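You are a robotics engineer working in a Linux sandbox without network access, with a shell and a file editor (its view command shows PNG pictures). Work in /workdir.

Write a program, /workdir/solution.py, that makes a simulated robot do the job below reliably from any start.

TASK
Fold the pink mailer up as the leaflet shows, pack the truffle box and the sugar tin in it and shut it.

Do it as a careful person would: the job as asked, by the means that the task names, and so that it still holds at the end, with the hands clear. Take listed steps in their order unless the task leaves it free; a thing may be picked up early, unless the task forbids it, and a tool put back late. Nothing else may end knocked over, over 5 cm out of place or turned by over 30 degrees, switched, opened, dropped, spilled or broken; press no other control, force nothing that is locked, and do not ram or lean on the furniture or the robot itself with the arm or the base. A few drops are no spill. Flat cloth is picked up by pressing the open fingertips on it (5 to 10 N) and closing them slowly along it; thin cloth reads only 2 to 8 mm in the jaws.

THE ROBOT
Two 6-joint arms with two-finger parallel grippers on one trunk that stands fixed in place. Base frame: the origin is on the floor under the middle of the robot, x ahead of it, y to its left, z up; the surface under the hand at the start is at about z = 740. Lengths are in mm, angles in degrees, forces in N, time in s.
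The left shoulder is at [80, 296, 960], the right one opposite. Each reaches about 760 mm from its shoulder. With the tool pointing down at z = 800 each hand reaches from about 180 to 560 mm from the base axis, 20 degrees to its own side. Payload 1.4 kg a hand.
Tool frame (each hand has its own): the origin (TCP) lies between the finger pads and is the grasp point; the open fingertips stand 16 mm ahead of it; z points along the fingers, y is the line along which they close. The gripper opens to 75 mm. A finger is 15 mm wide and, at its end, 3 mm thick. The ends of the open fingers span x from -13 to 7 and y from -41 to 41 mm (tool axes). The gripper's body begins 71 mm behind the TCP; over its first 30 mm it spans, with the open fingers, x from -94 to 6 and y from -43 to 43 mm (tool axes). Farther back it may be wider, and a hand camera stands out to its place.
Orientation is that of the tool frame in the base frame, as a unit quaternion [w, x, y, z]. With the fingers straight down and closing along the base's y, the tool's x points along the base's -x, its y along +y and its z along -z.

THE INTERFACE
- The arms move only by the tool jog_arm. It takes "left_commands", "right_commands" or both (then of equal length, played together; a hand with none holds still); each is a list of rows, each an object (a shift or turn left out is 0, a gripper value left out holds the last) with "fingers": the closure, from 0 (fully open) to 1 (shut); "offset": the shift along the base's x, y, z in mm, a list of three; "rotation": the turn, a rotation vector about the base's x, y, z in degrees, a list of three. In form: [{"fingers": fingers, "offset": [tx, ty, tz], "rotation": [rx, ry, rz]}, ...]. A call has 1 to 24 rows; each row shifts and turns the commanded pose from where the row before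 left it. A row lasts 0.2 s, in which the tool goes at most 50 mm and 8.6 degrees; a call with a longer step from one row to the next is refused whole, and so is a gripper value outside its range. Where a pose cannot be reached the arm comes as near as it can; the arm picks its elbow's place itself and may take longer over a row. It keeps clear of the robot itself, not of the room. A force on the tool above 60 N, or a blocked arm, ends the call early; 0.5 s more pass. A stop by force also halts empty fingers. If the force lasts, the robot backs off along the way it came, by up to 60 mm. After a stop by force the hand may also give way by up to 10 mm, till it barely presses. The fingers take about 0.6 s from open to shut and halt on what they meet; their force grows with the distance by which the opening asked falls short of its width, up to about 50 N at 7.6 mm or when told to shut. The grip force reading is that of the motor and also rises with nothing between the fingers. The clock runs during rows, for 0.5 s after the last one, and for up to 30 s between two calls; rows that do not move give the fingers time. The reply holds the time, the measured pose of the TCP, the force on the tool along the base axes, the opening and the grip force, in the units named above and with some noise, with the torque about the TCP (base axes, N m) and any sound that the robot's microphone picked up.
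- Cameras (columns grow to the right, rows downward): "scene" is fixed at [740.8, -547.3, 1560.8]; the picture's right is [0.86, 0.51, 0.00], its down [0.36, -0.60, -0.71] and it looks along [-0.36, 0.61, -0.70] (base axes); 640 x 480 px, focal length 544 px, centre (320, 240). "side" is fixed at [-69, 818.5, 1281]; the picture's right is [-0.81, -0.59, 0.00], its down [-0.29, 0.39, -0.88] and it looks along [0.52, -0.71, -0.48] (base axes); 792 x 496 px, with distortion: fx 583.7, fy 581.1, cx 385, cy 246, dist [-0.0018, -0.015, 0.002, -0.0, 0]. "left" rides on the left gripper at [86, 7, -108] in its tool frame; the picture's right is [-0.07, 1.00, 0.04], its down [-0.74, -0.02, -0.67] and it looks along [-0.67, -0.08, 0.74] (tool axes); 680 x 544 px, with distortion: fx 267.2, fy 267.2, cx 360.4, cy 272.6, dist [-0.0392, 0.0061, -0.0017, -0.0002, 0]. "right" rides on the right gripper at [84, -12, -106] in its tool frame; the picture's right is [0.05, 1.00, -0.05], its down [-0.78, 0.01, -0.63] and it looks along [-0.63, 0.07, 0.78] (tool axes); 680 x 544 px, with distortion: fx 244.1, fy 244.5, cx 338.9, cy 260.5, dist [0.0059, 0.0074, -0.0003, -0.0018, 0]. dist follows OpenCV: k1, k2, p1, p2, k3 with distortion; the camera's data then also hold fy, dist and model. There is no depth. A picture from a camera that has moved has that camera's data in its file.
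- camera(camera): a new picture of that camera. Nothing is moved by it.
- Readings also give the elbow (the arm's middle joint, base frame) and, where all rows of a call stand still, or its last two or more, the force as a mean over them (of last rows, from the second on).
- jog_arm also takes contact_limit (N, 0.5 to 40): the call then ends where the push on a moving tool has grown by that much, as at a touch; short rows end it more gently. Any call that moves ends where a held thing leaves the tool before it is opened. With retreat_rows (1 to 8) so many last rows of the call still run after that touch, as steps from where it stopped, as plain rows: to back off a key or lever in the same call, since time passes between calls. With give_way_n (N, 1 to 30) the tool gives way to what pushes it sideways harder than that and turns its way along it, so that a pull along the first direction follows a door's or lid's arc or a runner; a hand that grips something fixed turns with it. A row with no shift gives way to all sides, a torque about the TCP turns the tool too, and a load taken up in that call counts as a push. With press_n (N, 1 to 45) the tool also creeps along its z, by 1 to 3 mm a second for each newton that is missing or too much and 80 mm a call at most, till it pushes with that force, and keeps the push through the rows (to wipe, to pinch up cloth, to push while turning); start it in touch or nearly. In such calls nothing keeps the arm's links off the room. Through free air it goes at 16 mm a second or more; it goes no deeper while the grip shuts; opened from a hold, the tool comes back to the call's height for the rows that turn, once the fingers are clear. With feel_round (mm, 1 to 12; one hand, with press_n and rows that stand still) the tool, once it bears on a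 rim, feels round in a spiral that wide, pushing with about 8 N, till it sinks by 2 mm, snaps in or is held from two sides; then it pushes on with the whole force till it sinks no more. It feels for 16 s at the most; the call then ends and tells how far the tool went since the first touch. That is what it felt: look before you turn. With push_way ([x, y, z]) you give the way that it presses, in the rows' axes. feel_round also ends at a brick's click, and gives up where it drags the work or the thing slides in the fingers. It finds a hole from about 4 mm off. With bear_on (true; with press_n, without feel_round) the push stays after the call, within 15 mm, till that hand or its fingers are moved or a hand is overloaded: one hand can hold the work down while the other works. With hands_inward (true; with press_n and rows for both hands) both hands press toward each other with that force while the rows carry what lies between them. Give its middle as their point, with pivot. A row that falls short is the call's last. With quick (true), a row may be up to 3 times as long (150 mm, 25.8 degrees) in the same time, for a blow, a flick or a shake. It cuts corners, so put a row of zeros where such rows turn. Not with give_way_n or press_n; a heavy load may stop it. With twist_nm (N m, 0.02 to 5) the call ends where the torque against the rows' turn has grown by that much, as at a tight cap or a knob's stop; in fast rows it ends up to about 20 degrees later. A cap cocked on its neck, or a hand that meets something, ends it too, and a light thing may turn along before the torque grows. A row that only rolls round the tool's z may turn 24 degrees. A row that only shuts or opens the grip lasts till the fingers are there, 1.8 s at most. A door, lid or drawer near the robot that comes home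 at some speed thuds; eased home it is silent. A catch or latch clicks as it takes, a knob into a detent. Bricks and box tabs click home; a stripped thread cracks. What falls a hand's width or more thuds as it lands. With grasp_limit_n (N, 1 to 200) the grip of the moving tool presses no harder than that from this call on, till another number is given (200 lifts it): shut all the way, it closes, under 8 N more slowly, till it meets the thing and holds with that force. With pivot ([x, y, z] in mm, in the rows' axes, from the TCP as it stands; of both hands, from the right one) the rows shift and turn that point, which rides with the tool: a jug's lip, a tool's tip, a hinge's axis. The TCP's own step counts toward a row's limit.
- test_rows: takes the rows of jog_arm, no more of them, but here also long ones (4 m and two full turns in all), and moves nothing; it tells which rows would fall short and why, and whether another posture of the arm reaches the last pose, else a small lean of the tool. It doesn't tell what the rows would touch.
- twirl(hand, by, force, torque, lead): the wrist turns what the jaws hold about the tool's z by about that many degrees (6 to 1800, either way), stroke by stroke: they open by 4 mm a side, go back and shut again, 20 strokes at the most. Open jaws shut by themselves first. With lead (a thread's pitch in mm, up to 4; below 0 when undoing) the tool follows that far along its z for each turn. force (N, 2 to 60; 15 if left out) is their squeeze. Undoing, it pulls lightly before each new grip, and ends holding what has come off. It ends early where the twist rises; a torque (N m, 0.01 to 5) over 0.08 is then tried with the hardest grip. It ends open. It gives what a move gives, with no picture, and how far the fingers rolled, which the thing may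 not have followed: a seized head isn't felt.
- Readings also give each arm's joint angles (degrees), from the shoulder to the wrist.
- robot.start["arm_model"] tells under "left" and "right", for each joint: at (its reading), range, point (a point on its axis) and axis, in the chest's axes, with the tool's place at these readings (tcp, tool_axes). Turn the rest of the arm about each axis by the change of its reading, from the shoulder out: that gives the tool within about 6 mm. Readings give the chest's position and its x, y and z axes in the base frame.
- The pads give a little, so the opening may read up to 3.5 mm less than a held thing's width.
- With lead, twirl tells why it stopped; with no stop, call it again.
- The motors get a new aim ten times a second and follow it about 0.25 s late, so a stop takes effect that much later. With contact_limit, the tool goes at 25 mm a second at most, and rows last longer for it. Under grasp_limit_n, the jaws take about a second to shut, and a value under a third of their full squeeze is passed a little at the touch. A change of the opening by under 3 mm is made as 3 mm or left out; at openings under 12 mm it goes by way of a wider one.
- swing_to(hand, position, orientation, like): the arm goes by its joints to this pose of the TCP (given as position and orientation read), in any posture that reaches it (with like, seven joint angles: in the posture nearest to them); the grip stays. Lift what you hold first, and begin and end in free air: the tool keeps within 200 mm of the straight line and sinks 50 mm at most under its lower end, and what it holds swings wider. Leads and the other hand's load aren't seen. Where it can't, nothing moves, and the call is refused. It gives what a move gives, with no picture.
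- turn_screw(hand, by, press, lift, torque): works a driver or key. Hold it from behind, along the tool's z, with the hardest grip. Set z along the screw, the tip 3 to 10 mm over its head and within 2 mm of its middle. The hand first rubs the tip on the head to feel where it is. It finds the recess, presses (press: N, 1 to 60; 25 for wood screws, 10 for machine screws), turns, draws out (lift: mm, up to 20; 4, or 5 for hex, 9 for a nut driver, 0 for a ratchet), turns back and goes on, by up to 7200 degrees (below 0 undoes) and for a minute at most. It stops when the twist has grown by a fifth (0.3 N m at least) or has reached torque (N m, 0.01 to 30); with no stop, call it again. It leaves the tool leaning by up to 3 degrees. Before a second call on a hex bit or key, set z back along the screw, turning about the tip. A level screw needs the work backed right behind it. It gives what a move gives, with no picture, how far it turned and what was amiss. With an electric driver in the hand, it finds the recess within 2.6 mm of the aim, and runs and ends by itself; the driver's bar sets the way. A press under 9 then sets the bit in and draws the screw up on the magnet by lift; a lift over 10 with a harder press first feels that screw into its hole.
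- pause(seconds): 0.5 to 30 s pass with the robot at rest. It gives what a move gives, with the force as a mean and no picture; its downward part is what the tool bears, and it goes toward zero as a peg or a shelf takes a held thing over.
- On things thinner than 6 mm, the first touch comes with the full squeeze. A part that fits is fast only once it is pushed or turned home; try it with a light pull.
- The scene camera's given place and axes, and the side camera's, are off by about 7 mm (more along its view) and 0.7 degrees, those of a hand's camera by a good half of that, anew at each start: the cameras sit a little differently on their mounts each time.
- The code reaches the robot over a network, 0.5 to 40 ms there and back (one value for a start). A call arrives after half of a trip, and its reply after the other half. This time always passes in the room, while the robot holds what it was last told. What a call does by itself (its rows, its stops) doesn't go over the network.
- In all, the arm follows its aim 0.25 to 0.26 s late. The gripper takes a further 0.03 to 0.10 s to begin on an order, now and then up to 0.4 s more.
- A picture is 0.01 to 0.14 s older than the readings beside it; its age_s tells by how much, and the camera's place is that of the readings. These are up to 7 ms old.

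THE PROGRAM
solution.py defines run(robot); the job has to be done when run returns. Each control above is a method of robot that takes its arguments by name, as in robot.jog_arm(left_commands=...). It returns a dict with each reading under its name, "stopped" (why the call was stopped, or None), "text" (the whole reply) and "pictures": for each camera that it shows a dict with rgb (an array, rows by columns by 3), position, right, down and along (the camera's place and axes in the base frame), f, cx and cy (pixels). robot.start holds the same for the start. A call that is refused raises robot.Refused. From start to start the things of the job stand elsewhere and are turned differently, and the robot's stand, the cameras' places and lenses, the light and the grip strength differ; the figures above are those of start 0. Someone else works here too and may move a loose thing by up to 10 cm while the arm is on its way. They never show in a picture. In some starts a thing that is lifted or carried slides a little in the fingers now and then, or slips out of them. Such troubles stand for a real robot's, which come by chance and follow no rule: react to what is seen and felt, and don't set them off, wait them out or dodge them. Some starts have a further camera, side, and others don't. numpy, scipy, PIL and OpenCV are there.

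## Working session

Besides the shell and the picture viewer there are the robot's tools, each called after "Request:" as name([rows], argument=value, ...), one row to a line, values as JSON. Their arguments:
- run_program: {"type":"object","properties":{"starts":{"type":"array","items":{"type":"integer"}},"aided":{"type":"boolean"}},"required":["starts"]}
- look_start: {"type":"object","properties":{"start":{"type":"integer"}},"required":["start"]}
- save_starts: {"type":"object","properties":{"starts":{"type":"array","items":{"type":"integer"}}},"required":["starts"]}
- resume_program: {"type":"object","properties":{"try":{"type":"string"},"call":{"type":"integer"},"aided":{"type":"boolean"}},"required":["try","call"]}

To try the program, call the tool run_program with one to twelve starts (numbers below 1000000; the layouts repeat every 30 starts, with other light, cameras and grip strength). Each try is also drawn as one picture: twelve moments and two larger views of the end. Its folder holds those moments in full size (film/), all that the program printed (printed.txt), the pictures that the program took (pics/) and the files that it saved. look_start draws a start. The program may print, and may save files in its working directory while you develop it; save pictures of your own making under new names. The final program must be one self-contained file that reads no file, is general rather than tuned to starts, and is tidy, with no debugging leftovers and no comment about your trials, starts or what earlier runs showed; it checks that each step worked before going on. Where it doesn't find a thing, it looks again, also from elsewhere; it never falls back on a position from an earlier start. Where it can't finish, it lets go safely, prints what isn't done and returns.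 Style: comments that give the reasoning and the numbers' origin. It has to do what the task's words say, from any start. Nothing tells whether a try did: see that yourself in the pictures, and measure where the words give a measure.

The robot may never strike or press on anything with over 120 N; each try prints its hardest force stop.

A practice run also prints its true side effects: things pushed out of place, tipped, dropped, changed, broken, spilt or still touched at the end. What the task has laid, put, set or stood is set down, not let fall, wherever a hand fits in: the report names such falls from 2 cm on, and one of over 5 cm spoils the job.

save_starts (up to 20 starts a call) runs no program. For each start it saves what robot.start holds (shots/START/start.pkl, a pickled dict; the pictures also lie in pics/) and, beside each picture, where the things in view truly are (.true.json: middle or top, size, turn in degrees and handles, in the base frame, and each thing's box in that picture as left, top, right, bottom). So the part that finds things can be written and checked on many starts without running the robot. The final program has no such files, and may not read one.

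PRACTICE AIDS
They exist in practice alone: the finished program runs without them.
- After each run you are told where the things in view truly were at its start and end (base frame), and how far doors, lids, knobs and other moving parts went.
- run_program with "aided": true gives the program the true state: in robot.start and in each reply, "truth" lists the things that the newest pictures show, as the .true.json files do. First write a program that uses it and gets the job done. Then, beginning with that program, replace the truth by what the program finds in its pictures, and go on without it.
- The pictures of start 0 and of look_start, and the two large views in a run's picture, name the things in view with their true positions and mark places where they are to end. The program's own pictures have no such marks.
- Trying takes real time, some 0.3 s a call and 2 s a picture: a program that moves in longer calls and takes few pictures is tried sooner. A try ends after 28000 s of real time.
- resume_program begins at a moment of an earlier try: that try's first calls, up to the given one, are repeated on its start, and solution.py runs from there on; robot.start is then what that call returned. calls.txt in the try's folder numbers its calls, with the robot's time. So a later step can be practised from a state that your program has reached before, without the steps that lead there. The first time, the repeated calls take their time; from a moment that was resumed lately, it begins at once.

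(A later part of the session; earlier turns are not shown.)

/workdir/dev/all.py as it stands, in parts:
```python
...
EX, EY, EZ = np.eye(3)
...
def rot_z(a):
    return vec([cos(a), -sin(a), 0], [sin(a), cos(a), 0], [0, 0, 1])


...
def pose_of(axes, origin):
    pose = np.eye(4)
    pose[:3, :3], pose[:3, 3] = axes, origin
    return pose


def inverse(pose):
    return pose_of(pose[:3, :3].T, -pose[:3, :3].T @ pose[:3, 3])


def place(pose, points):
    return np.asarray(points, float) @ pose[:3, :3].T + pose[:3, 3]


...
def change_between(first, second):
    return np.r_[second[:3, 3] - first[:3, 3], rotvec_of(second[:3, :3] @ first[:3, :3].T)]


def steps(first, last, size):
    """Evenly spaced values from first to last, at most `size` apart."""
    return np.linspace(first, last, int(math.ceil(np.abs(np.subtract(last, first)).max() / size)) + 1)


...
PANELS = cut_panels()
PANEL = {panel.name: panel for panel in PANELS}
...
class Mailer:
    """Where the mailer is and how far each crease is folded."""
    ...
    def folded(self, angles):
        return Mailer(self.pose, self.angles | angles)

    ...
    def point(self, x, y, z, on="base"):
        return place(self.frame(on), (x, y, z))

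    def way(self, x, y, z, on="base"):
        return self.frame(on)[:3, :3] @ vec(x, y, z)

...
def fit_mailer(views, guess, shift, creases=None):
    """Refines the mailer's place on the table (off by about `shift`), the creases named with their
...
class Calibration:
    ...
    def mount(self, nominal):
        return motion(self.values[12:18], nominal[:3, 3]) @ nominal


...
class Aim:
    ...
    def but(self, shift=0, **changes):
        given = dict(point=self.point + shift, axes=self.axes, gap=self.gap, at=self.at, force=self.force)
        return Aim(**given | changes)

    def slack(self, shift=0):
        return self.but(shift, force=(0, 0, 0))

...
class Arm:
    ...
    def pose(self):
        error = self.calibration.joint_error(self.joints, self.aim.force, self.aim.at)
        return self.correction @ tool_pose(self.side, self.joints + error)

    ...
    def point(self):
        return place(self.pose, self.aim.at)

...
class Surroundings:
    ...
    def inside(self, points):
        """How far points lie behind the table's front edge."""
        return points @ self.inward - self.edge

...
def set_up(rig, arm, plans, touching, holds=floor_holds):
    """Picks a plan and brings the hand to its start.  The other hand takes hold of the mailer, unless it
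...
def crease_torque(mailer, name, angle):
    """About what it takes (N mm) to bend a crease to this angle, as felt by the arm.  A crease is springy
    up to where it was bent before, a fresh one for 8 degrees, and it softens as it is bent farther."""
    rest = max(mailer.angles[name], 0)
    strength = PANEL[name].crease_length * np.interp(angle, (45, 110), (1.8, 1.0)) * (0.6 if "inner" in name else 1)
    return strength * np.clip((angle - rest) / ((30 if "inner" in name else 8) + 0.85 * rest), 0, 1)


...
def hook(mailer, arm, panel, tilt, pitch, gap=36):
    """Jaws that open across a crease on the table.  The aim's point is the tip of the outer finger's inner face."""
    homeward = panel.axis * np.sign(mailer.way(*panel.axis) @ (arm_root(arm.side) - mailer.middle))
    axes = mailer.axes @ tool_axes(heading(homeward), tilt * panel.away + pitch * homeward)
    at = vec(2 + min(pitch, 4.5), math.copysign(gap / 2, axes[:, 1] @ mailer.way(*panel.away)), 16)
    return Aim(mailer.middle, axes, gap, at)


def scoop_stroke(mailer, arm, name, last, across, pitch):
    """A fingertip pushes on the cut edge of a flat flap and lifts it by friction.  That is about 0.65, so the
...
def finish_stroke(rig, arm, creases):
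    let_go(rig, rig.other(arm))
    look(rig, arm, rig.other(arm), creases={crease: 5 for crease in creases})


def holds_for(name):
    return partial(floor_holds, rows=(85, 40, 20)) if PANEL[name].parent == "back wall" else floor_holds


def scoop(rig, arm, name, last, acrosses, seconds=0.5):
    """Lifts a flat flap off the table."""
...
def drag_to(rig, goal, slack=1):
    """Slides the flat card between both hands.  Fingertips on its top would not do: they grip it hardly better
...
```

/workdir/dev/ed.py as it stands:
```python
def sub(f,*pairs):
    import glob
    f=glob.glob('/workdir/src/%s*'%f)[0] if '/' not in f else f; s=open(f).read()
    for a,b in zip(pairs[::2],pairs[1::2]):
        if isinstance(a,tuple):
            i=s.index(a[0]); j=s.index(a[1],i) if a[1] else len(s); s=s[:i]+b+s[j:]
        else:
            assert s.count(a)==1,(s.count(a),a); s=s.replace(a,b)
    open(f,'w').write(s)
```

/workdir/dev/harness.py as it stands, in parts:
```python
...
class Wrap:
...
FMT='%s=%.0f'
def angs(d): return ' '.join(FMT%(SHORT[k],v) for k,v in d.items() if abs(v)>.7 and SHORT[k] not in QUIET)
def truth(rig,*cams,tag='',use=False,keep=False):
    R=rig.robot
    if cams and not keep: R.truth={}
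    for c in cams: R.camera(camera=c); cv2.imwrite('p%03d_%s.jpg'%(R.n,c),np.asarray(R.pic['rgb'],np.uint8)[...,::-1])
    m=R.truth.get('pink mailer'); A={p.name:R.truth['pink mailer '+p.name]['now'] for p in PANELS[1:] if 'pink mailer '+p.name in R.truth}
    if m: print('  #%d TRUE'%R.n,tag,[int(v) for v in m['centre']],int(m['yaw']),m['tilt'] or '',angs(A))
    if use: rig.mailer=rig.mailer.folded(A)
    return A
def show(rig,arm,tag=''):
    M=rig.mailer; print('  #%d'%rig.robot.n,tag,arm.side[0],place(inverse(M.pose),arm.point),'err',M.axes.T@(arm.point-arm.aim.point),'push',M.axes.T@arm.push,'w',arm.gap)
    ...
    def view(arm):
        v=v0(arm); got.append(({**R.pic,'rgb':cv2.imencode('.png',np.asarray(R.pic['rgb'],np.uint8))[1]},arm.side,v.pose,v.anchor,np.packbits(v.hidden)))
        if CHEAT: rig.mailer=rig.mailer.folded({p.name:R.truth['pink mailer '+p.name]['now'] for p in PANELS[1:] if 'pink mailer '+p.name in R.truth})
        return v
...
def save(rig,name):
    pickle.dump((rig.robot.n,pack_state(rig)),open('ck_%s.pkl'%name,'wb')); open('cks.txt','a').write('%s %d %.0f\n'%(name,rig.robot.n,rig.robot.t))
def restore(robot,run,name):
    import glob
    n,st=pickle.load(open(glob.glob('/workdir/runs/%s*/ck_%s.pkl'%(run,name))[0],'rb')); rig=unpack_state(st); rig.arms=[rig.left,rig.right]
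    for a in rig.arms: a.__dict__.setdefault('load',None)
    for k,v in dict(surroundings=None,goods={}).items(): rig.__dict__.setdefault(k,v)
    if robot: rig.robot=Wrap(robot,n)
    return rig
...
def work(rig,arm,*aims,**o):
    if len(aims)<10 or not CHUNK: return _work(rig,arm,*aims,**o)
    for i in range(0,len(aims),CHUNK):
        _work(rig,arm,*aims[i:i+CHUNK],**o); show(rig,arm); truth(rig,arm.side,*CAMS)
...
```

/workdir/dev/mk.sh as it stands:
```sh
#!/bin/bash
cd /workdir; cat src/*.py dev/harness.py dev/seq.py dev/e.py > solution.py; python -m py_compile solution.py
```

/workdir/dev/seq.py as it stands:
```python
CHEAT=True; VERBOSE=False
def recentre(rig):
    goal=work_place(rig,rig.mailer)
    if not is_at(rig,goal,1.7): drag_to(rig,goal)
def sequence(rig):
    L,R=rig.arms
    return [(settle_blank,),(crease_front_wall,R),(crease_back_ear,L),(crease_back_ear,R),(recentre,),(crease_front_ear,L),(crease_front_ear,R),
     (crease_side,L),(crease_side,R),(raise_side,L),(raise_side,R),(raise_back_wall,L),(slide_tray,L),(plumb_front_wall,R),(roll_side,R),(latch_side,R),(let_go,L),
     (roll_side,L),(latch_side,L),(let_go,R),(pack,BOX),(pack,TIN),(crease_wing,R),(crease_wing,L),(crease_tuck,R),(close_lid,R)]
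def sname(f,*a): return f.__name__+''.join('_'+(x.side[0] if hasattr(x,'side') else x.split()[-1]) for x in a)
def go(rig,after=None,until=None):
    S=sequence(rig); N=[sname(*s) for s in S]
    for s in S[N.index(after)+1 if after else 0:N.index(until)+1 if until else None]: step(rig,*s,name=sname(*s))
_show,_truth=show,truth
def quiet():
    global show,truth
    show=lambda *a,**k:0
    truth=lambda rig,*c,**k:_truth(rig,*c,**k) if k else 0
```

Request:
run_program(starts=[5,4], aided=true)

```text
start 5: the program ran to its end; ended at 189 s after 99 calls; force stops 0; side effects: none; picture: runs/091_start5/film.png
truly, at the start (base frame, mm): pink mailer middle [503.0, -62.0, 736.0], turned 65.0 degrees; truffle box middle [437.0, 260.0, 746.0], turned -16.0 degrees; pink mailer inside top [500.0, -60.0, 738.0], turned 65.0 degrees; sugar tin middle [369.0, -367.0, 744.0], turned 86.0 degrees; pink mailer right lid wing middle [380.0, 112.0, 736.0], turned to 0.0 degrees (shut 90.0, open 0.0); pink mailer tuck flap middle [257.0, 51.0, 736.0], turned to -0.0 degrees (shut 90.0, open 0.0); pink mailer lid middle [336.0, 15.0, 736.0], turned to -0.0 degrees (shut 90.0, open 0.0); pink mailer right back ear middle [469.0, 82.0, 736.0], turned to -0.0 degrees (shut 90.0, open 0.0); pink mailer back wall middle [419.0, -23.0, 736.0], turned to -0.0 degrees (shut 90.0, open 0.0); pink mailer left lid wing middle [291.0, -83.0, 736.0], turned to 0.0 degrees (shut 90.0, open 0.0); pink mailer left inner wall middle [420.0, -244.0, 736.0], turned to 0.0 degrees (shut 90.0, open 0.0); pink mailer left back ear middle [372.0, -129.0, 736.0], turned to 0.0 degrees (shut 90.0, open 0.0); pink mailer left wall top middle [435.0, -211.0, 736.0], turned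 to 0.0 degrees (shut 90.0, open 0.0); pink mailer left outer wall middle [450.0, -177.0, 736.0], turned to -0.0 degrees (shut 90.0, open 0.0); copper post middle [367.0, 340.0, 766.0], turned 24.0 degrees; pink mailer right outer wall middle [556.0, 54.0, 736.0], turned to -0.0 degrees (shut 90.0, open 0.0)
truly, at the end (base frame, mm): pink mailer middle [405.0, 4.0, 736.0], turned -89.0 degrees; truffle box middle [588.0, 266.0, 746.0], turned -16.0 degrees; pink mailer inside top [409.0, 4.0, 738.0], turned -89.0 degrees; sugar tin middle [369.0, -367.0, 744.0], turned 86.0 degrees; pink mailer left back ear middle [494.0, 122.0, 736.0], turned to 0.2 degrees (shut 90.0, open 0.0); pink mailer right back ear middle [498.0, -111.0, 736.0], turned to 0.2 degrees (shut 90.0, open 0.0); pink mailer right outer wall middle [407.0, -123.0, 736.0], turned to 0.0 degrees (shut 90.0, open 0.0); pink mailer left outer wall middle [403.0, 131.0, 736.0], turned to 0.0 degrees (shut 90.0, open 0.0); pink mailer right wall top middle [407.0, -160.0, 736.0], turned to 0.0 degrees (shut 90.0, open 0.0); pink mailer left wall top middle [402.0, 168.0, 736.0], turned to 0.0 degrees (shut 90.0, open 0.0); pink mailer left lid wing middle [587.0, 114.0, 737.0], turned to 1.0 degrees (shut 90.0, open 0.0); pink mailer right lid wing middle [590.0, -100.0, 736.0], turned to 0.5 degrees (shut 90.0, open 0.0); pink mailer right inner wall middle [408.0, -196.0, 736.0], turned to -0.0 degrees (shut 90.0, open 0.0); pink mailer left inner wall middle [402.0, 204.0, 736.0], turned to -0.0 degrees (shut 90.0, open 0.0); pink mailer back wall middle [497.0, 5.0, 736.0], turned to -0.0 degrees (shut 90.0, open 0.0); pink mailer lid middle [588.0, 7.0, 736.0], turned to 0.0 degrees (shut 90.0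, open 0.0)
truly, parts that move: pink mailer right lid wing turns from 90 (shut) to 0 (open) degrees: 0 at the start, 0 to 0.5 on the way, 0.5 at the end; pink mailer tuck flap turns from 90 (shut) to 0 (open) degrees: -0 at the start, -0 to 0.2 on the way, -0 at the end; pink mailer lid turns from 90 (shut) to 0 (open) degrees: -0 at the start, -0.1 to -0 on the way, 0 at the end; pink mailer right back ear turns from 90 (shut) to 0 (open) degrees: -0 at the start, -0 to 0.2 on the way, 0.2 at the end; pink mailer back wall turns from 90 (shut) to 0 (open) degrees: -0 at the start, -0 to -0 on the way, -0 at the end; pink mailer left lid wing turns from 90 (shut) to 0 (open) degrees: 0 at the start, 0 to 1.1 on the way, 1 at the end; pink mailer left inner wall turns from 90 (shut) to 0 (open) degrees: 0 at the start, 0 to 0 on the way, -0 at the end; pink mailer left back ear turns from 90 (shut) to 0 (open) degrees: 0 at the start, 0 to 0.2 on the way, 0.2 at the end
Calibrated on 18 pictures to 1.0 mm.
== settle_blank    route [(array([410.,   0.]), -90)]
   truffle box [444.8 255.1 743.7] [443.4 254.5 743.9] [99.6 43.6 20.9]
  #59  l [262.3 194.3  10.9] err [-0.7  0.3 -0.1] push [0.1 0.3 0.5] w 67.0
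   width 43.9
   load [1.5 1.6 9.1] [ 0.1 -0.8 11.4] 0.007363439016826678
   room 97
  #71  l [205.2 114.8   0.7] err [ 4.  -3.3  2.2] push [-3.3  0.8 -2.3] w 36.4
  #71  r [-45.1 250.   -2. ] err [ 3.8  1.7 -0.5] push [ 3.7 -1.6 -1.5] w 36.4
  #72  l [217.7  33.3   1. ] err [0.3 7.6 2.5] push [-2.4  0.7 -3.9] w 36.4
  #72  r [ 48.8 257.6  -1.5] err [-7.   0.9  0. ] push [ 3.4 -2.9 -2.8] w 36.4
  #73  l [216.5  16.5   1.4] err [-1.  -9.2  2.9] push [-1.7  1.7 -2.1] w 36.4
  #73  r [ 64.8 252.4  -0. ] err [ 9.  -4.4  1.5] push [ 2.3 -2.5 -1.4] w 36.4
   drag [140.4 195.7] [-141.6  195.4] 13 [-6.  -1.4 -4.3]
   room 117
  #83  l [ 87.3 300.1   0.5] err [0.1 1.7 2. ] push [ 0.2 -4.  -3.7] w 36.4
  #83  r [-114.4  -77.5   -1.4] err [ 2.7 -1.6  0.1] push [ 0.6  4.  -1.8] w 36.4
  #84  l [213.1 211.9   4.9] err [ 6.5 -9.2  6.4] push [-3.2 -1.6 -0.9] w 36.4
  #84  r [-173.7   27.5   -2.6] err [-3.6  6.5 -1.1] push [ 3.2  1.8 -0.4] w 36.4
   drag [-40.  300.9] [ -40.8 -125.6] 14 [ 4.2 -7.1 -0.7]
  #94  l [-137.5  124.8   -1.6] err [ 1.9  2.4 -0.1] push [ 3.4 -0.2 -1.4] w 36.4
  #94  r [142.5  54.3   0.6] err [-1.3  2.8  2.1] push [-3.4 -0.8 -1.7] w 36.4
  #95  l [-119.1  160.6   -1.3] err [-0.4 -1.5  0.2] push [ 3.5 -1.  -2.8] w 36.4
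  #95  r [124.6   5.5   0.4] err [-2.   1.6  1.9] push [-3.3  0.6 -2.8] w 36.4
   drag [-146.2   88.9] [145.8  89.3] 8 [-0.2  0.2  0.2]
  #99 TRUE  [405, 4, 736] -89  llw=1

start 4: the program ran to its end; ended at 132 s after 77 calls; force stops 0; side effects: none; picture: runs/091_start4/film.png
truly, at the start (base frame, mm): pink mailer middle [333.0, 15.0, 734.0], turned -102.0 degrees; truffle box middle [288.0, 256.0, 743.0], turned -140.0 degrees; pink mailer inside top [337.0, 14.0, 735.0], turned -102.0 degrees; sugar tin middle [386.0, -351.0, 742.0], turned -141.0 degrees; pink mailer left outer wall middle [360.0, 140.0, 734.0], turned to -0.0 degrees (shut 90.0, open 0.0); pink mailer left wall top middle [367.0, 176.0, 734.0], turned to -0.0 degrees (shut 90.0, open 0.0); pink mailer left inner wall middle [375.0, 211.0, 734.0], turned to -0.0 degrees (shut 90.0, open 0.0); pink mailer left back ear middle [446.0, 110.0, 734.0], turned to 0.0 degrees (shut 90.0, open 0.0); pink mailer left front ear middle [268.0, 148.0, 734.0], turned to -0.0 degrees (shut 90.0, open 0.0); pink mailer right outer wall middle [306.0, -109.0, 734.0], turned to -0.0 degrees (shut 90.0, open 0.0); pink mailer right wall top middle [299.0, -145.0, 734.0], turned to 0.0 degrees (shut 90.0, open 0.0); pink mailer right inner wall middle [291.0, -180.0, 734.0], turned to 0.0 degrees (shut 90.0, open 0.0); pink mailer right back ear middle [398.0, -117.0, 734.0], turned to 0.0 degrees (shut 90.0, open 0.0); pink mailer back wall middle [424.0, -4.0, 734.0], turned to -0.0 degrees (shut 90.0, open 0.0); pink mailer right front ear middle [220.0, -79.0, 734.0], turned to -0.0 degrees (shut 90.0, open 0.0); pink mailer front wall middle [243.0, 35.0, 734.0], turned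 to 0.0 degrees (shut 90.0, open 0.0)
truly, at the end (base frame, mm): pink mailer middle [351.0, 5.0, 734.0], turned -89.0 degrees; truffle box middle [413.0, 325.0, 743.0], turned -170.0 degrees; pink mailer inside top [355.0, 5.0, 735.0], turned -89.0 degrees; sugar tin middle [386.0, -351.0, 742.0], turned -141.0 degrees; pink mailer right back ear middle [444.0, -110.0, 734.0], turned to 0.0 degrees (shut 90.0, open 0.0); pink mailer left back ear middle [440.0, 123.0, 734.0], turned to -0.0 degrees (shut 90.0, open 0.0); pink mailer left outer wall middle [349.0, 132.0, 734.0], turned to 0.0 degrees (shut 90.0, open 0.0); pink mailer right outer wall middle [353.0, -122.0, 734.0], turned to -0.0 degrees (shut 90.0, open 0.0); pink mailer left wall top middle [348.0, 169.0, 734.0], turned to 0.0 degrees (shut 90.0, open 0.0); pink mailer right wall top middle [354.0, -159.0, 734.0], turned to 0.0 degrees (shut 90.0, open 0.0); pink mailer right lid wing middle [537.0, -99.0, 734.0], turned to 0.0 degrees (shut 90.0, open 0.0); pink mailer left lid wing middle [533.0, 115.0, 734.0], turned to 0.0 degrees (shut 90.0, open 0.0); pink mailer left inner wall middle [347.0, 205.0, 734.0], turned to 0.0 degrees (shut 90.0, open 0.0); pink mailer right inner wall middle [355.0, -195.0, 734.0], turned to 0.0 degrees (shut 90.0, open 0.0); pink mailer back wall middle [444.0, 7.0, 734.0], turned to 0.0 degrees (shut 90.0, open 0.0); pink mailer lid middle [534.0, 8.0, 734.0], turned to 0.0 degrees (shut 90.0, open 0.0)
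truly, parts that move: pink mailer left outer wall turns from 90 (shut) to 0 (open) degrees: -0 at the start, -0 to -0 on the way, 0 at the end; pink mailer left wall top turns from 90 (shut) to 0 (open) degrees: -0 at the start, -0 to -0 on the way, 0 at the end; pink mailer left inner wall turns from 90 (shut) to 0 (open) degrees: -0 at the start, -0 to -0 on the way, 0 at the end; pink mailer left back ear turns from 90 (shut) to 0 (open) degrees: 0 at the start, 0 to 0 on the way, -0 at the end; pink mailer left front ear turns from 90 (shut) to 0 (open) degrees: -0 at the start, -0 to -0 on the way, -0 at the end; pink mailer right outer wall turns from 90 (shut) to 0 (open) degrees: -0 at the start, -0 to -0 on the way, -0 at the end; pink mailer right wall top turns from 90 (shut) to 0 (open) degrees: 0 at the start, 0 to 0 on the way, 0 at the end; pink mailer right inner wall turns from 90 (shut) to 0 (open) degrees: 0 at the start, 0 to 0 on the way, 0 at the end
   travel r -3 ends 21 34 at 0/16 22 r own [30 17 84 77  0 30]
Calibrated on 18 pictures to 1.0 mm.
== settle_blank    route [(array([342.,   0.]), -90)]
   truffle box [284.8 253.1 745.6] [286.  252.  745.6] [94.3 41.3 19.8]
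  #59  l [-226.8  -94.6   10.8] err [-0.7 -0.9 -0.2] push [ 0.   0.1 -0.1] w 64.8
   width 42.2
   load [ 0.9 -1.8  9.2] [-0.8  0.6 13.4] 0.009081942765899272
  #71  l [-153.3   74.9   -0.5] err [2.8 4.9 1. ] push [ 2.8 -0.6 -1.7] w 36.3
  #71  r [133.2 129.9  -0.8] err [ 5.2 -7.5  0.7] push [-4.5  1.2 -3.5] w 36.3
  #72  l [-154.5   74.    -0.8] err [1.6 4.  0.7] push [ 2.5 -1.1 -1.8] w 36.3
  #72  r [126.8 150.6  -1. ] err [-1.2 13.2  0.5] push [-4.1 -0.5 -0.7] w 36.3
  #73  l [-154.5   73.1   -0.6] err [1.6 3.1 0.9] push [ 2.2 -1.7 -1.6] w 36.3
  #73  r [125.7 150.8  -0.7] err [-2.4 13.4  0.8] push [-3.3 -2.1 -0.8] w 36.3
   drag [-145.8   86.9] [146.2  86.9] 4 [ 1.6 -0.6 -0.3]
  #77 TRUE  [351, 5, 734] -89
```

```bash
cd /workdir/dev; cat > p.py <<'EOF'
from ed import sub
sub('j2', ('''        pushes = {arm: np.clip((arm.push''','''            break
    rig.mailer'''),'''        lags = {arm: (path[part[-1]].point - arm.point) @ ways[arm][part[-1]] for arm, path in paths.items()}
        pushes = {arm: np.clip(pushes[arm] + 0.15 * lags[arm], 0, 6) for arm in holds}
        if part[-1] in (-1, len(moves) - 1) and max(lags.values()) < 4:
''','''The table's friction differs, so the push felt at the end
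    of one part is that of the next."""''','''The table's friction differs, so a hand that stays behind
    pushes harder; it gives way by some 5 mm a newton."""''')
sub('i_',"def scoop_stroke(mailer, arm, name, last, across, pitch):","def scoop_stroke(mailer, arm, name, last, across, pitch):","hook(mailer, arm, panel, 4, pitch)","hook(mailer, arm, panel, TILT, pitch, GAP)")
EOF
python p.py
cat > e.py <<'EOF'
QUIET=('lfe','rfe'); FMT='%s=%.1f'; TILT=7; GAP=44
def main(robot):
    global CHUNK
    rig=restore(robot,'090_start19','settle_blank'); L,R=rig.arms; rig.packed={}
    drag_to(rig,pose_of(rot_z(-90),(474,0,rig.mailer.middle[2])))
    print(rig.surroundings.inside(rig.mailer.point(26,-125,0)))
    p=rig.robot.pause
    def pause(**k): show(rig,R); truth(rig,'right'); p(**k); show(rig,R); truth(rig,'right')
    rig.robot.pause=pause
    scoop(rig,R,'front wall',10,[26,50],4); truth(rig); rig.mailer=rig.mailer.folded({'front wall':0})
    CHUNK=3
    scoop(rig,R,'front wall',45,[26,50]); truth(rig)
EOF
./mk.sh
```

```text
(no output)
```

Request:
resume_program(try="090_start19", call=85, aided=true)

```text
start 19: the program crashed; ended at 217 s after 38 calls; force stops 0; side effects: gift back is still touched; picture: runs/092_start19/film.png
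truly, at the start (base frame, mm): pink mailer middle [485.0, -52.0, 741.0], turned -122.0 degrees; truffle box middle [491.0, 223.0, 751.0], turned 176.0 degrees; pink mailer inside top [488.0, -54.0, 742.0], turned -122.0 degrees; sugar tin middle [465.0, -319.0, 749.0], turned 62.0 degrees; battery middle [258.0, -553.0, 755.0], turned -112.0 degrees; battery middle [297.0, -569.0, 755.0], turned -112.0 degrees; battery rest middle [277.0, -561.0, 747.0], turned -112.0 degrees; white globe middle [397.0, -532.0, 765.0], turned 18.0 degrees; pink mailer front wall middle [407.0, -4.0, 741.0], turned to 0.0 degrees (shut 90.0, open 0.0); white globe middle [416.0, -590.0, 765.0], turned 18.0 degrees; pink mailer right front ear middle [346.0, -103.0, 741.0], turned to -0.0 degrees (shut 90.0, open 0.0); white globe middle [455.0, -512.0, 765.0], turned 18.0 degrees; pink mailer left front ear middle [469.0, 95.0, 741.0], turned to -0.0 degrees (shut 90.0, open 0.0); globe holder middle [436.0, -551.0, 745.0], turned -72.0 degrees; white globe middle [474.0, -570.0, 765.0], turned 18.0 degrees; pink mailer right outer wall middle [418.0, -160.0, 741.0], turned to -0.0 degrees (shut 90.0, open 0.0)
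truly, at the end (base frame, mm): pink mailer middle [486.0, 10.0, 741.0], turned -86.0 degrees; truffle box middle [552.0, 293.0, 751.0], turned -154.0 degrees; pink mailer inside top [490.0, 11.0, 743.0], turned -86.0 degrees; sugar tin middle [465.0, -319.0, 749.0], turned 62.0 degrees; pink mailer back wall middle [578.0, 17.0, 741.0], turned to -0.0 degrees (shut 90.0, open 0.0); pink mailer front wall middle [394.0, 4.0, 741.0], turned to 0.0 degrees (shut 90.0, open 0.0); pink mailer right front ear middle [403.0, -112.0, 741.0], turned to 1.0 degrees (shut 90.0, open 0.0); pink mailer left back ear middle [569.0, 133.0, 741.0], turned to 0.1 degrees (shut 90.0, open 0.0); pink mailer left outer wall middle [477.0, 137.0, 741.0], turned to 0.0 degrees (shut 90.0, open 0.0); pink mailer right outer wall middle [495.0, -116.0, 741.0], turned to 0.0 degrees (shut 90.0, open 0.0); pink mailer left wall top middle [474.0, 174.0, 741.0], turned to 0.1 degrees (shut 90.0, open 0.0); pink mailer right wall top middle [498.0, -153.0, 741.0], turned to 0.0 degrees (shut 90.0, open 0.0); pink mailer right back ear middle [585.0, -99.0, 741.0], turned to 0.1 degrees (shut 90.0, open 0.0); pink mailer lid middle [669.0, 24.0, 741.0], turned to -0.0 degrees (shut 90.0, open 0.0); pink mailer left front ear middle [387.0, 120.0, 741.0], turned to 0.4 degrees (shut 90.0, open 0.0); pink mailer left lid wing middle [662.0, 130.0, 741.0], turned to 0.0 degrees (shut 90.0, open 0.0)
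truly, parts that move: pink mailer front wall turns from 90 (shut) to 0 (open) degrees: 0 at the start, 0 to 0.2 on the way, 0 at the end; pink mailer right front ear turns from 90 (shut) to 0 (open) degrees: -0 at the start, -0 to 1 on the way, 1 at the end; pink mailer left front ear turns from 90 (shut) to 0 (open) degrees: -0 at the start, -0 to 0.4 on the way, 0.4 at the end; pink mailer right outer wall turns from 90 (shut) to 0 (open) degrees: -0 at the start, -0 to 0.1 on the way, 0 at the end; pink mailer right inner wall turns from 90 (shut) to 0 (open) degrees: 0 at the start, 0 to 0 on the way, -0 at the end; pink mailer right wall top turns from 90 (shut) to 0 (open) degrees: 0 at the start, 0 to 0.1 on the way, 0 at the end; pink mailer right back ear turns from 90 (shut) to 0 (open) degrees: 0 at the start, 0 to 0.1 on the way, 0.1 at the end; pink mailer left outer wall turns from 90 (shut) to 0 (open) degrees: -0 at the start, -0 to 0.1 on the way, 0 at the end
   drag [-146.2   88.1] [145.8  88.7] 5 [ 4.8 -0.2 -0.6]
22.94404866288386
  #104  r [  36.  -122.8   -0.9] err [10.   2.7  1.7] push [-1.5 12.8 -3.8] w 44.8
  #106  r [ 39.5 -92.5   7.9] err [13.5 29.5 -1. ] push [-2.6  7.   6.8] w 42.8
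  #107 TRUE  [484, 12, 741] -87  
  #108  r [ 39.5 -92.5   7.9] err [13.5 29.5 -1. ] push [-2.6  7.   6.8] w 42.8
  #109 TRUE  [484, 12, 741] -87  
  #113 TRUE  [484, 11, 741] -87  
   room 4
   ('1', '4 arms f(-82,-58) link-6') [-20.  33.] [ 6.1 -2.  -7.7]
  #120  r [  55.8 -128.7   -1.6] err [ 5.8 -3.2  1. ] push [-0.8 13.6 -3.7] w 45.1
  #121  r [ 46.5 -76.4  24. ] err [-3.5 49.7 17.9] push [-1.3  7.7  0.8] w 43.1
  #122 TRUE  [486, 11, 741] -86  
   stopped in row 3 (left hand): the arm was blocked (hand on the other arm); the commanded pose is now the measured one [-5.3, 2.4, -0.2] [-0.8, 0.4, 0.3]
FAIL Trouble('a move ended early: stopped in row 3 (left hand): the arm was blocked (hand on the other arm); the commanded pose is now the measured one') [('scoop', 1322), ('drive', 1229), ('work', 2143), ('work', 1221), ('follow', 755)]
```

```bash
cd /workdir/dev; cat >> harness.py <<'EOF'
def seen(rig,arm,tag=''):
    "true tool pose relative to the mailer, from the hand's picture"
    v=rig.view(arm); v.doubt=v.doubt*4; M=rig.mailer.folded({p.name:rig.robot.truth['pink mailer '+p.name]['now'] for p in PANELS[1:] if 'pink mailer '+p.name in rig.robot.truth})
    s=[fit_mailer([v],M,.01) for _ in range(2)][-1][1]; T=inverse(M.pose)@v.pose@inverse(arm.calibration.mount(v.mount)); A=inverse(M.pose)@arm.aim.pose
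    print('  #%d'%rig.robot.n,tag,'seen',place(T,arm.aim.at),'rot',change_between(A,T)[3:],'%.2f'%s,'est',place(inverse(M.pose),arm.point),'push',M.axes.T@arm.push,angs(M.angles))
def seen(rig,arm,tag='',_s=seen):
    c=arm.correction; _s(rig,arm,tag); arm.correction=c
EOF
cat > e.py <<'EOF'
QUIET=('lfe','rfe'); FMT='%s=%.1f'; TILT=4; GAP=36
def main(robot):
    rig=restore(robot,'090_start19','settle_blank'); L,R=rig.arms; rig.packed={}; arm=R; name='front wall'
    drag_to(rig,pose_of(rot_z(-90),(474,0,rig.mailer.middle[2]))); save(rig,'far')
    start, at_edge, *aims = set_up(rig, arm, [partial(scoop_stroke, arm=arm, name=name, last=45, across=26, pitch=16)], [name], holds_for(name))
    M=rig.mailer; behind=M.way(0,-1,0); outside = at_edge.slack(5 * behind)
    work(rig, arm, start, outside.but(6 * EZ)); seen(rig,R,'above')
    work(rig, arm, outside.but(-1.5 * EZ), speed=12); seen(rig,R,'down')
    for f in (2,5,9,13):
        work(rig, arm, at_edge.but(force=-f*behind - 2.5*f/13 * EZ), speed=4); seen(rig,R,f)
    for u in (0,1.5,3,4,5):
        work(rig, arm, at_edge.but(force=-13*behind + u * EZ), speed=4); seen(rig,R,'up %s'%u)
        if place(inverse(M.pose),R.point)[1]>-115: break
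    work(rig,arm,at_edge.slack(30*EZ))
    top=at_edge.but(point=M.point(40,-100,1.5),axes=hook(M,arm,PANEL[name],12,16).axes,force=-6*EZ); work(rig,arm,top.slack(8*EZ),top)
    for f in (1,2,3,4,5):
        work(rig, arm, top.but(force=f*behind - 6 * EZ), speed=4); show(rig,R,'top %s'%f)
    work(rig,arm,top.slack(30*EZ))
EOF
./mk.sh
```

```text
(no output)
```

Request:
resume_program(try="090_start19", call=85, aided=true)

```text
start 19: the program ran to its end; ended at 199 s after 41 calls; force stops 0; side effects: gift is still touched; gift back is still touched; picture: runs/093_start19/film.png
truly, at the start (base frame, mm): pink mailer middle [485.0, -52.0, 741.0], turned -122.0 degrees; truffle box middle [491.0, 223.0, 751.0], turned 176.0 degrees; pink mailer inside top [488.0, -54.0, 742.0], turned -122.0 degrees; sugar tin middle [465.0, -319.0, 749.0], turned 62.0 degrees; battery middle [258.0, -553.0, 755.0], turned -112.0 degrees; battery middle [297.0, -569.0, 755.0], turned -112.0 degrees; battery rest middle [277.0, -561.0, 747.0], turned -112.0 degrees; white globe middle [397.0, -532.0, 765.0], turned 18.0 degrees; pink mailer front wall middle [407.0, -4.0, 741.0], turned to 0.0 degrees (shut 90.0, open 0.0); white globe middle [416.0, -590.0, 765.0], turned 18.0 degrees; pink mailer right front ear middle [346.0, -103.0, 741.0], turned to -0.0 degrees (shut 90.0, open 0.0); white globe middle [455.0, -512.0, 765.0], turned 18.0 degrees; pink mailer left front ear middle [469.0, 95.0, 741.0], turned to -0.0 degrees (shut 90.0, open 0.0); globe holder middle [436.0, -551.0, 745.0], turned -72.0 degrees; white globe middle [474.0, -570.0, 765.0], turned 18.0 degrees; pink mailer right outer wall middle [418.0, -160.0, 741.0], turned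 to -0.0 degrees (shut 90.0, open 0.0)
truly, at the end (base frame, mm): pink mailer middle [485.0, 10.0, 741.0], turned -86.0 degrees; truffle box middle [552.0, 293.0, 751.0], turned -154.0 degrees; pink mailer inside top [489.0, 11.0, 742.0], turned -86.0 degrees; sugar tin middle [465.0, -319.0, 749.0], turned 62.0 degrees; pink mailer front wall middle [393.0, 4.0, 741.0], turned to -0.0 degrees (shut 90.0, open 0.0); pink mailer back wall middle [578.0, 17.0, 741.0], turned to -0.0 degrees (shut 90.0, open 0.0); pink mailer left outer wall middle [477.0, 137.0, 741.0], turned to 0.1 degrees (shut 90.0, open 0.0); pink mailer left back ear middle [568.0, 133.0, 741.0], turned to 0.2 degrees (shut 90.0, open 0.0); pink mailer right front ear middle [402.0, -112.0, 741.0], turned to 0.0 degrees (shut 90.0, open 0.0); pink mailer left wall top middle [474.0, 174.0, 741.0], turned to 0.1 degrees (shut 90.0, open 0.0); pink mailer left front ear middle [386.0, 120.0, 741.0], turned to 0.0 degrees (shut 90.0, open 0.0); pink mailer right outer wall middle [494.0, -116.0, 741.0], turned to 0.0 degrees (shut 90.0, open 0.0); pink mailer left inner wall middle [472.0, 210.0, 741.0], turned to 0.0 degrees (shut 90.0, open 0.0); pink mailer lid middle [668.0, 23.0, 741.0], turned to 0.0 degrees (shut 90.0, open 0.0); pink mailer left lid wing middle [661.0, 130.0, 741.0], turned to 0.0 degrees (shut 90.0, open 0.0); pink mailer right wall top middle [496.0, -153.0, 741.0], turned to 0.0 degrees (shut 90.0, open 0.0)
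truly, parts that move: pink mailer front wall turns from 90 (shut) to 0 (open) degrees: 0 at the start, 0 to 0.1 on the way, -0 at the end; pink mailer right front ear turns from 90 (shut) to 0 (open) degrees: -0 at the start, -0 to -0 on the way, 0 at the end; pink mailer left front ear turns from 90 (shut) to 0 (open) degrees: -0 at the start, -0 to -0 on the way, 0 at the end; pink mailer right outer wall turns from 90 (shut) to 0 (open) degrees: -0 at the start, -0 to -0 on the way, 0 at the end; pink mailer left outer wall turns from 90 (shut) to 0 (open) degrees: -0 at the start, -0 to 0.1 on the way, 0.1 at the end; pink mailer left wall top turns from 90 (shut) to 0 (open) degrees: 0.1 at the start, 0.1 to 0.1 on the way, 0.1 at the end; pink mailer left inner wall turns from 90 (shut) to 0 (open) degrees: -0 at the start, -0 to -0 on the way, 0 at the end; pink mailer right wall top turns from 90 (shut) to 0 (open) degrees: 0.1 at the start, 0 to 0.1 on the way, 0 at the end
   drag [-146.1   88.2] [145.9  88.7] 5 [ 4.   0.2 -0.6]
  #104 above seen [  28.4 -130.1    2.6] rot [ 0.1  0.7 -0.4] 0.93 est [  27.  -131.1    5.7] push [-0.2 -0.2 -0. ] 
  #106 down seen [  28.2 -129.4   -1.9] rot [ 0.2  0.4 -0.3] 0.95 est [  27.1 -130.2   -0. ] push [-0.5  0.  -1.3] 
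  #108 2 seen [  26.2 -125.6   -3. ] rot [ 0.6  0.3 -0.3] 0.91 est [  27.6 -125.6    0. ] push [-0.6  1.8 -0.8] 
  #110 5 seen [  26.3 -124.9   -3.4] rot [ 0.7  0.6 -0.3] 0.90 est [  28.5 -126.    -0.4] push [-0.5  4.8 -1.2] 
  #112 9 seen [  26.1 -125.2   -3.3] rot [ 0.6  0.6 -0.2] 0.92 est [  30.1 -127.5   -0.4] push [-0.6  9.  -2.1] 
  #114 13 seen [  26.6 -124.7   -2.8] rot [ 0.7  0.4 -0.2] 0.92 est [  31.5 -128.6   -0.7] push [-0.6 13.2 -2.9] 
  #116 up 0 seen [  25.7 -124.3   -2. ] rot [ 1.2  0.1 -1.1] 0.91 est [  32.  -126.     0.3] push [-1.1 12.9 -1.1] 
  #118 up 1.5 seen [  4.7 -76.2  17.7] rot [12.1  1.5 -5.4] 0.85 est [ 16.9 -70.3  18.1] push [-0.9  6.1  0. ] 
  #121 top 1 r [  42.2 -107.1    2.3] err [ 2.2 -7.1  0.8] push [-0.7  0.3 -8.3] w 35.8
  #122 top 2 r [  41.1 -108.1    2.4] err [ 1.1 -8.1  0.9] push [-0.6 -0.6 -8.3] w 35.8
  #123 top 3 r [  41.8 -108.5    2.3] err [ 1.8 -8.5  0.8] push [-0.6 -1.6 -8.3] w 35.8
  #124 top 4 r [  40.3 -108.2    2.7] err [ 0.3 -8.2  1.2] push [-0.6 -2.4 -8.7] w 35.6
  #125 top 5 r [  40.1 -107.9    3. ] err [ 0.1 -7.9  1.5] push [-0.5 -3.5 -8.7] w 35.6
```

```bash
cd /workdir/dev; grep -h "'last': \(45\|50\|66\)" ../runs/088_start{4,13}/notes.txt | cut -c1-100; cat > p.py <<'EOF'
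from ed import sub
sub('i_',"push = 4.5 + 1.8 * crease_torque(Mailer(mailer.pose), name, 30) / panel.length","push = PUSH or 4.5 + 1.8 * crease_torque(Mailer(mailer.pose), name, 30) / panel.length","np.r_[0:10:2.5, steps(10, last, 5)]","np.r_[0:min(last,10):2.5, steps(min(last,10), last, 5)]")
EOF
python p.py; cat ../runs/093_start19/cks.txt
cat > e.py <<'EOF'
QUIET=('lfe','rfe'); FMT='%s=%.1f'; TILT=5; GAP=36; PUSH=0
def trial(rig,arm,pitch,push,tilt,name='front wall',across=40):
    global PUSH,TILT; PUSH=push; TILT=tilt; print('pitch',pitch,'push',push,'tilt',tilt)
    start, at_edge, *aims = set_up(rig, arm, [partial(scoop_stroke, arm=arm, name=name, last=7.5, across=across, pitch=pitch)], [name], holds_for(name))
    M=rig.mailer; behind=M.way(*PANEL[name].away); outside = at_edge.slack(5 * behind)
    work(rig, arm, start, outside.but(6 * EZ), outside.but(-1.5 * EZ), speed=12)
    floor = np.clip((arm.point - outside.point)[2] - 1.5, -4, 0) * EZ
    work(rig, arm, at_edge.but(floor, force=at_edge.force - 2.5 * EZ), speed=4, rest=2); seen(rig,arm)
    for a in aims[:3]:
        if (a.point-arm.point)@behind>12: break
        work(rig,arm,a.but(floor),speed=12); seen(rig,arm)
    work(rig,arm,at_edge.slack(6*EZ),start); finish_stroke(rig,arm,[]); rig.mailer=rig.mailer.folded({name:0})
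def main(robot):
    global explain; explain=lambda *a:0
    rig=restore(robot,'093_start19','far'); L,R=rig.arms
    for v in ((16,7,5),(0,7,5),(16,10,5),(0,10,5),(0,13,5)):
        try: trial(rig,R,*v)
        except Trouble as e: print(e)
EOF
./mk.sh
```

```text
{'name': 'front wall', 'last': 45, 'across': 26, 'pitch': 8} [-45.  33.] [ 6.  -2.2 -7.7]
{'name': 'left back ear', 'last': 50, 'across': 85, 'pitch': 0} [20. 85.] [-3.   3.6 -8.8]
{'name': 'right back ear', 'last': 50, 'across': 85, 'pitch': 0} [-20.  85.] [ 4.1  2.4 -8.8]
{'name': 'left inner wall', 'last': 66, 'across': 0, 'pitch': 0} [45.  0.] [-1.8  1.8 -9.7]
{'name': 'right inner wall', 'last': 66, 'across': 0, 'pitch': 0} [-45.  -0.] [ 1.7  2.  -9.7]
{'name': 'front wall', 'last': 45, 'across': 26, 'pitch': 16} [-45.  33.] [ 6.1 -2.  -7.7]
{'name': 'left back ear', 'last': 50, 'across': 85, 'pitch': 8} [-20.  85.] [-5.5  3.4 -7.7]
{'name': 'right back ear', 'last': 50, 'across': 85, 'pitch': 8} [-45.  85.] [ 4.6  1.1 -8.8]
{'name': 'left inner wall', 'last': 66, 'across': 0, 'pitch': 0} [20. -0.] [-1.5  2.1 -9.7]
{'name': 'right inner wall', 'last': 66, 'across': 0, 'pitch': 0} [20. -0.] [ 1.7  1.9 -9.7]
far 95 165
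```

Request:
resume_program(try="093_start19", call=96, aided=true)

```text
start 19: the program ran to its end; ended at 229 s after 53 calls; force stops 0; side effects: none; picture: runs/094_start19/film.png
truly, at the start (base frame, mm): pink mailer middle [485.0, -52.0, 741.0], turned -122.0 degrees; truffle box middle [491.0, 223.0, 751.0], turned 176.0 degrees; pink mailer inside top [488.0, -54.0, 742.0], turned -122.0 degrees; sugar tin middle [465.0, -319.0, 749.0], turned 62.0 degrees; battery middle [258.0, -553.0, 755.0], turned -112.0 degrees; battery middle [297.0, -569.0, 755.0], turned -112.0 degrees; battery rest middle [277.0, -561.0, 747.0], turned -112.0 degrees; white globe middle [397.0, -532.0, 765.0], turned 18.0 degrees; pink mailer front wall middle [407.0, -4.0, 741.0], turned to 0.0 degrees (shut 90.0, open 0.0); white globe middle [416.0, -590.0, 765.0], turned 18.0 degrees; pink mailer right front ear middle [346.0, -103.0, 741.0], turned to -0.0 degrees (shut 90.0, open 0.0); white globe middle [455.0, -512.0, 765.0], turned 18.0 degrees; pink mailer left front ear middle [469.0, 95.0, 741.0], turned to -0.0 degrees (shut 90.0, open 0.0); globe holder middle [436.0, -551.0, 745.0], turned -72.0 degrees; white globe middle [474.0, -570.0, 765.0], turned 18.0 degrees; pink mailer right outer wall middle [418.0, -160.0, 741.0], turned to -0.0 degrees (shut 90.0, open 0.0)
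truly, at the end (base frame, mm): pink mailer middle [488.0, 8.0, 741.0], turned -85.0 degrees; truffle box middle [552.0, 293.0, 751.0], turned -154.0 degrees; pink mailer inside top [492.0, 9.0, 743.0], turned -85.0 degrees; sugar tin middle [465.0, -319.0, 749.0], turned 62.0 degrees; pink mailer front wall middle [397.0, 0.0, 741.0], turned to 0.0 degrees (shut 90.0, open 0.0); pink mailer left outer wall middle [477.0, 135.0, 741.0], turned to 0.1 degrees (shut 90.0, open 0.0); pink mailer back wall middle [581.0, 17.0, 741.0], turned to -0.0 degrees (shut 90.0, open 0.0); pink mailer left back ear middle [568.0, 133.0, 741.0], turned to 0.1 degrees (shut 90.0, open 0.0); pink mailer right front ear middle [409.0, -116.0, 741.0], turned to 0.0 degrees (shut 90.0, open 0.0); pink mailer left wall top middle [473.0, 172.0, 741.0], turned to 0.1 degrees (shut 90.0, open 0.0); pink mailer left front ear middle [387.0, 116.0, 741.0], turned to 0.0 degrees (shut 90.0, open 0.0); pink mailer left inner wall middle [470.0, 208.0, 741.0], turned to -0.0 degrees (shut 90.0, open 0.0); pink mailer right outer wall middle [500.0, -118.0, 741.0], turned to 0.0 degrees (shut 90.0, open 0.0); pink mailer left lid wing middle [662.0, 132.0, 741.0], turned to 0.0 degrees (shut 90.0, open 0.0); pink mailer lid middle [671.0, 25.0, 741.0], turned to 0.0 degrees (shut 90.0, open 0.0); pink mailer right wall top middle [504.0, -155.0, 741.0], turned to 0.0 degrees (shut 90.0, open 0.0)
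truly, parts that move: pink mailer front wall turns from 90 (shut) to 0 (open) degrees: 0 at the start, 0 to 11 on the way, 0 at the end; pink mailer right front ear turns from 90 (shut) to 0 (open) degrees: -0 at the start, -0 to -0 on the way, 0 at the end; pink mailer left front ear turns from 90 (shut) to 0 (open) degrees: -0 at the start, -0 to -0 on the way, 0 at the end; pink mailer right outer wall turns from 90 (shut) to 0 (open) degrees: -0 at the start, -0 to -0 on the way, 0 at the end; pink mailer left outer wall turns from 90 (shut) to 0 (open) degrees: -0 at the start, -0 to 0.1 on the way, 0.1 at the end; pink mailer left wall top turns from 90 (shut) to 0 (open) degrees: 0.1 at the start, 0.1 to 0.1 on the way, 0.1 at the end; pink mailer left inner wall turns from 90 (shut) to 0 (open) degrees: -0 at the start, -0 to -0 on the way, -0 at the end; pink mailer right wall top turns from 90 (shut) to 0 (open) degrees: 0.1 at the start, 0 to 0.1 on the way, 0 at the end
pitch 16 push 7 tilt 5
  #96 left hand out of reach, approached as far as the arm can: row 10 (row 10: joint 4 at its end (1 is at the shoulder); short by 28.0 mm and 1.0 degrees)
   out of reach [1.9, 0.7, 0.7] [0.3, -0.1, -0.5]
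a move ended early: out of reach
pitch 0 push 7 tilt 5
  #104  seen [  39.  -125.1   -4.7] rot [ 1.8  0.1 -0.8] 0.81 est [  45.6 -123.7    0.5] push [-0.6  6.3 -1.9] 
  #106  seen [  39.3 -125.1   -0.7] rot [ 1.8 -0.5 -1.6] 0.83 est [  48.4 -121.9    4.7] push [-1.1  6.3  1.2] fw=3.4
  #108  seen [  33.  -105.6   14. ] rot [ 5.9  0.9 -1.8] 0.80 est [ 37.7 -90.9  18.2] push [-0.4  1.9  1.5] 
pitch 16 push 10 tilt 5
  #120  seen [  38.  -124.8   -1.5] rot [1.  0.5 0.1] 0.90 est [  43.8 -128.3    0. ] push [-0.2  9.9 -2.3] 
  #122  seen [  37.8 -124.8    0.6] rot [ 0.7  0.2 -0.4] 0.93 est [  44.9 -127.9    2.4] push [-0.6 10.1  0.6] fw=1.9
  #124  seen [  37.9 -124.4    3.1] rot [ 0.9  0.3 -1. ] 0.90 est [  46.3 -126.3    5.1] push [-0.7 10.1  1.7] fw=4.5
  #126  seen [  38.1 -123.4   10.8] rot [ 0.8  0.1 -1.2] 0.90 est [  46.7 -124.8   12.9] push [-1.7 11.2 -0.6] fw=11.0
pitch 0 push 10 tilt 5
  #138  seen [  38.7 -124.8   -3.2] rot [ 1.6  0.1 -0.1] 0.88 est [  45.2 -127.2    0.2] push [-0.5  9.7 -2.5] 
  #140  seen [  38.8 -124.7    0.4] rot [ 1.3 -0.5 -0.5] 0.88 est [  47.5 -125.6    3.6] push [-1.   9.7  0.6] fw=2.5
  #142  seen [  38.7 -124.     6.7] rot [ 0.7 -0.4 -1.1] 0.83 est [  48.3 -124.1    9. ] push [-1.2 10.   0.6] fw=7.3
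  #144  seen [  38.9 -123.7   10. ] rot [ 1.1 -0.3 -1. ] 0.84 est [  48.9 -123.8   12.2] push [-1.3 10.2  1.6] fw=10.4
pitch 0 push 13 tilt 5
the hands find no room
```

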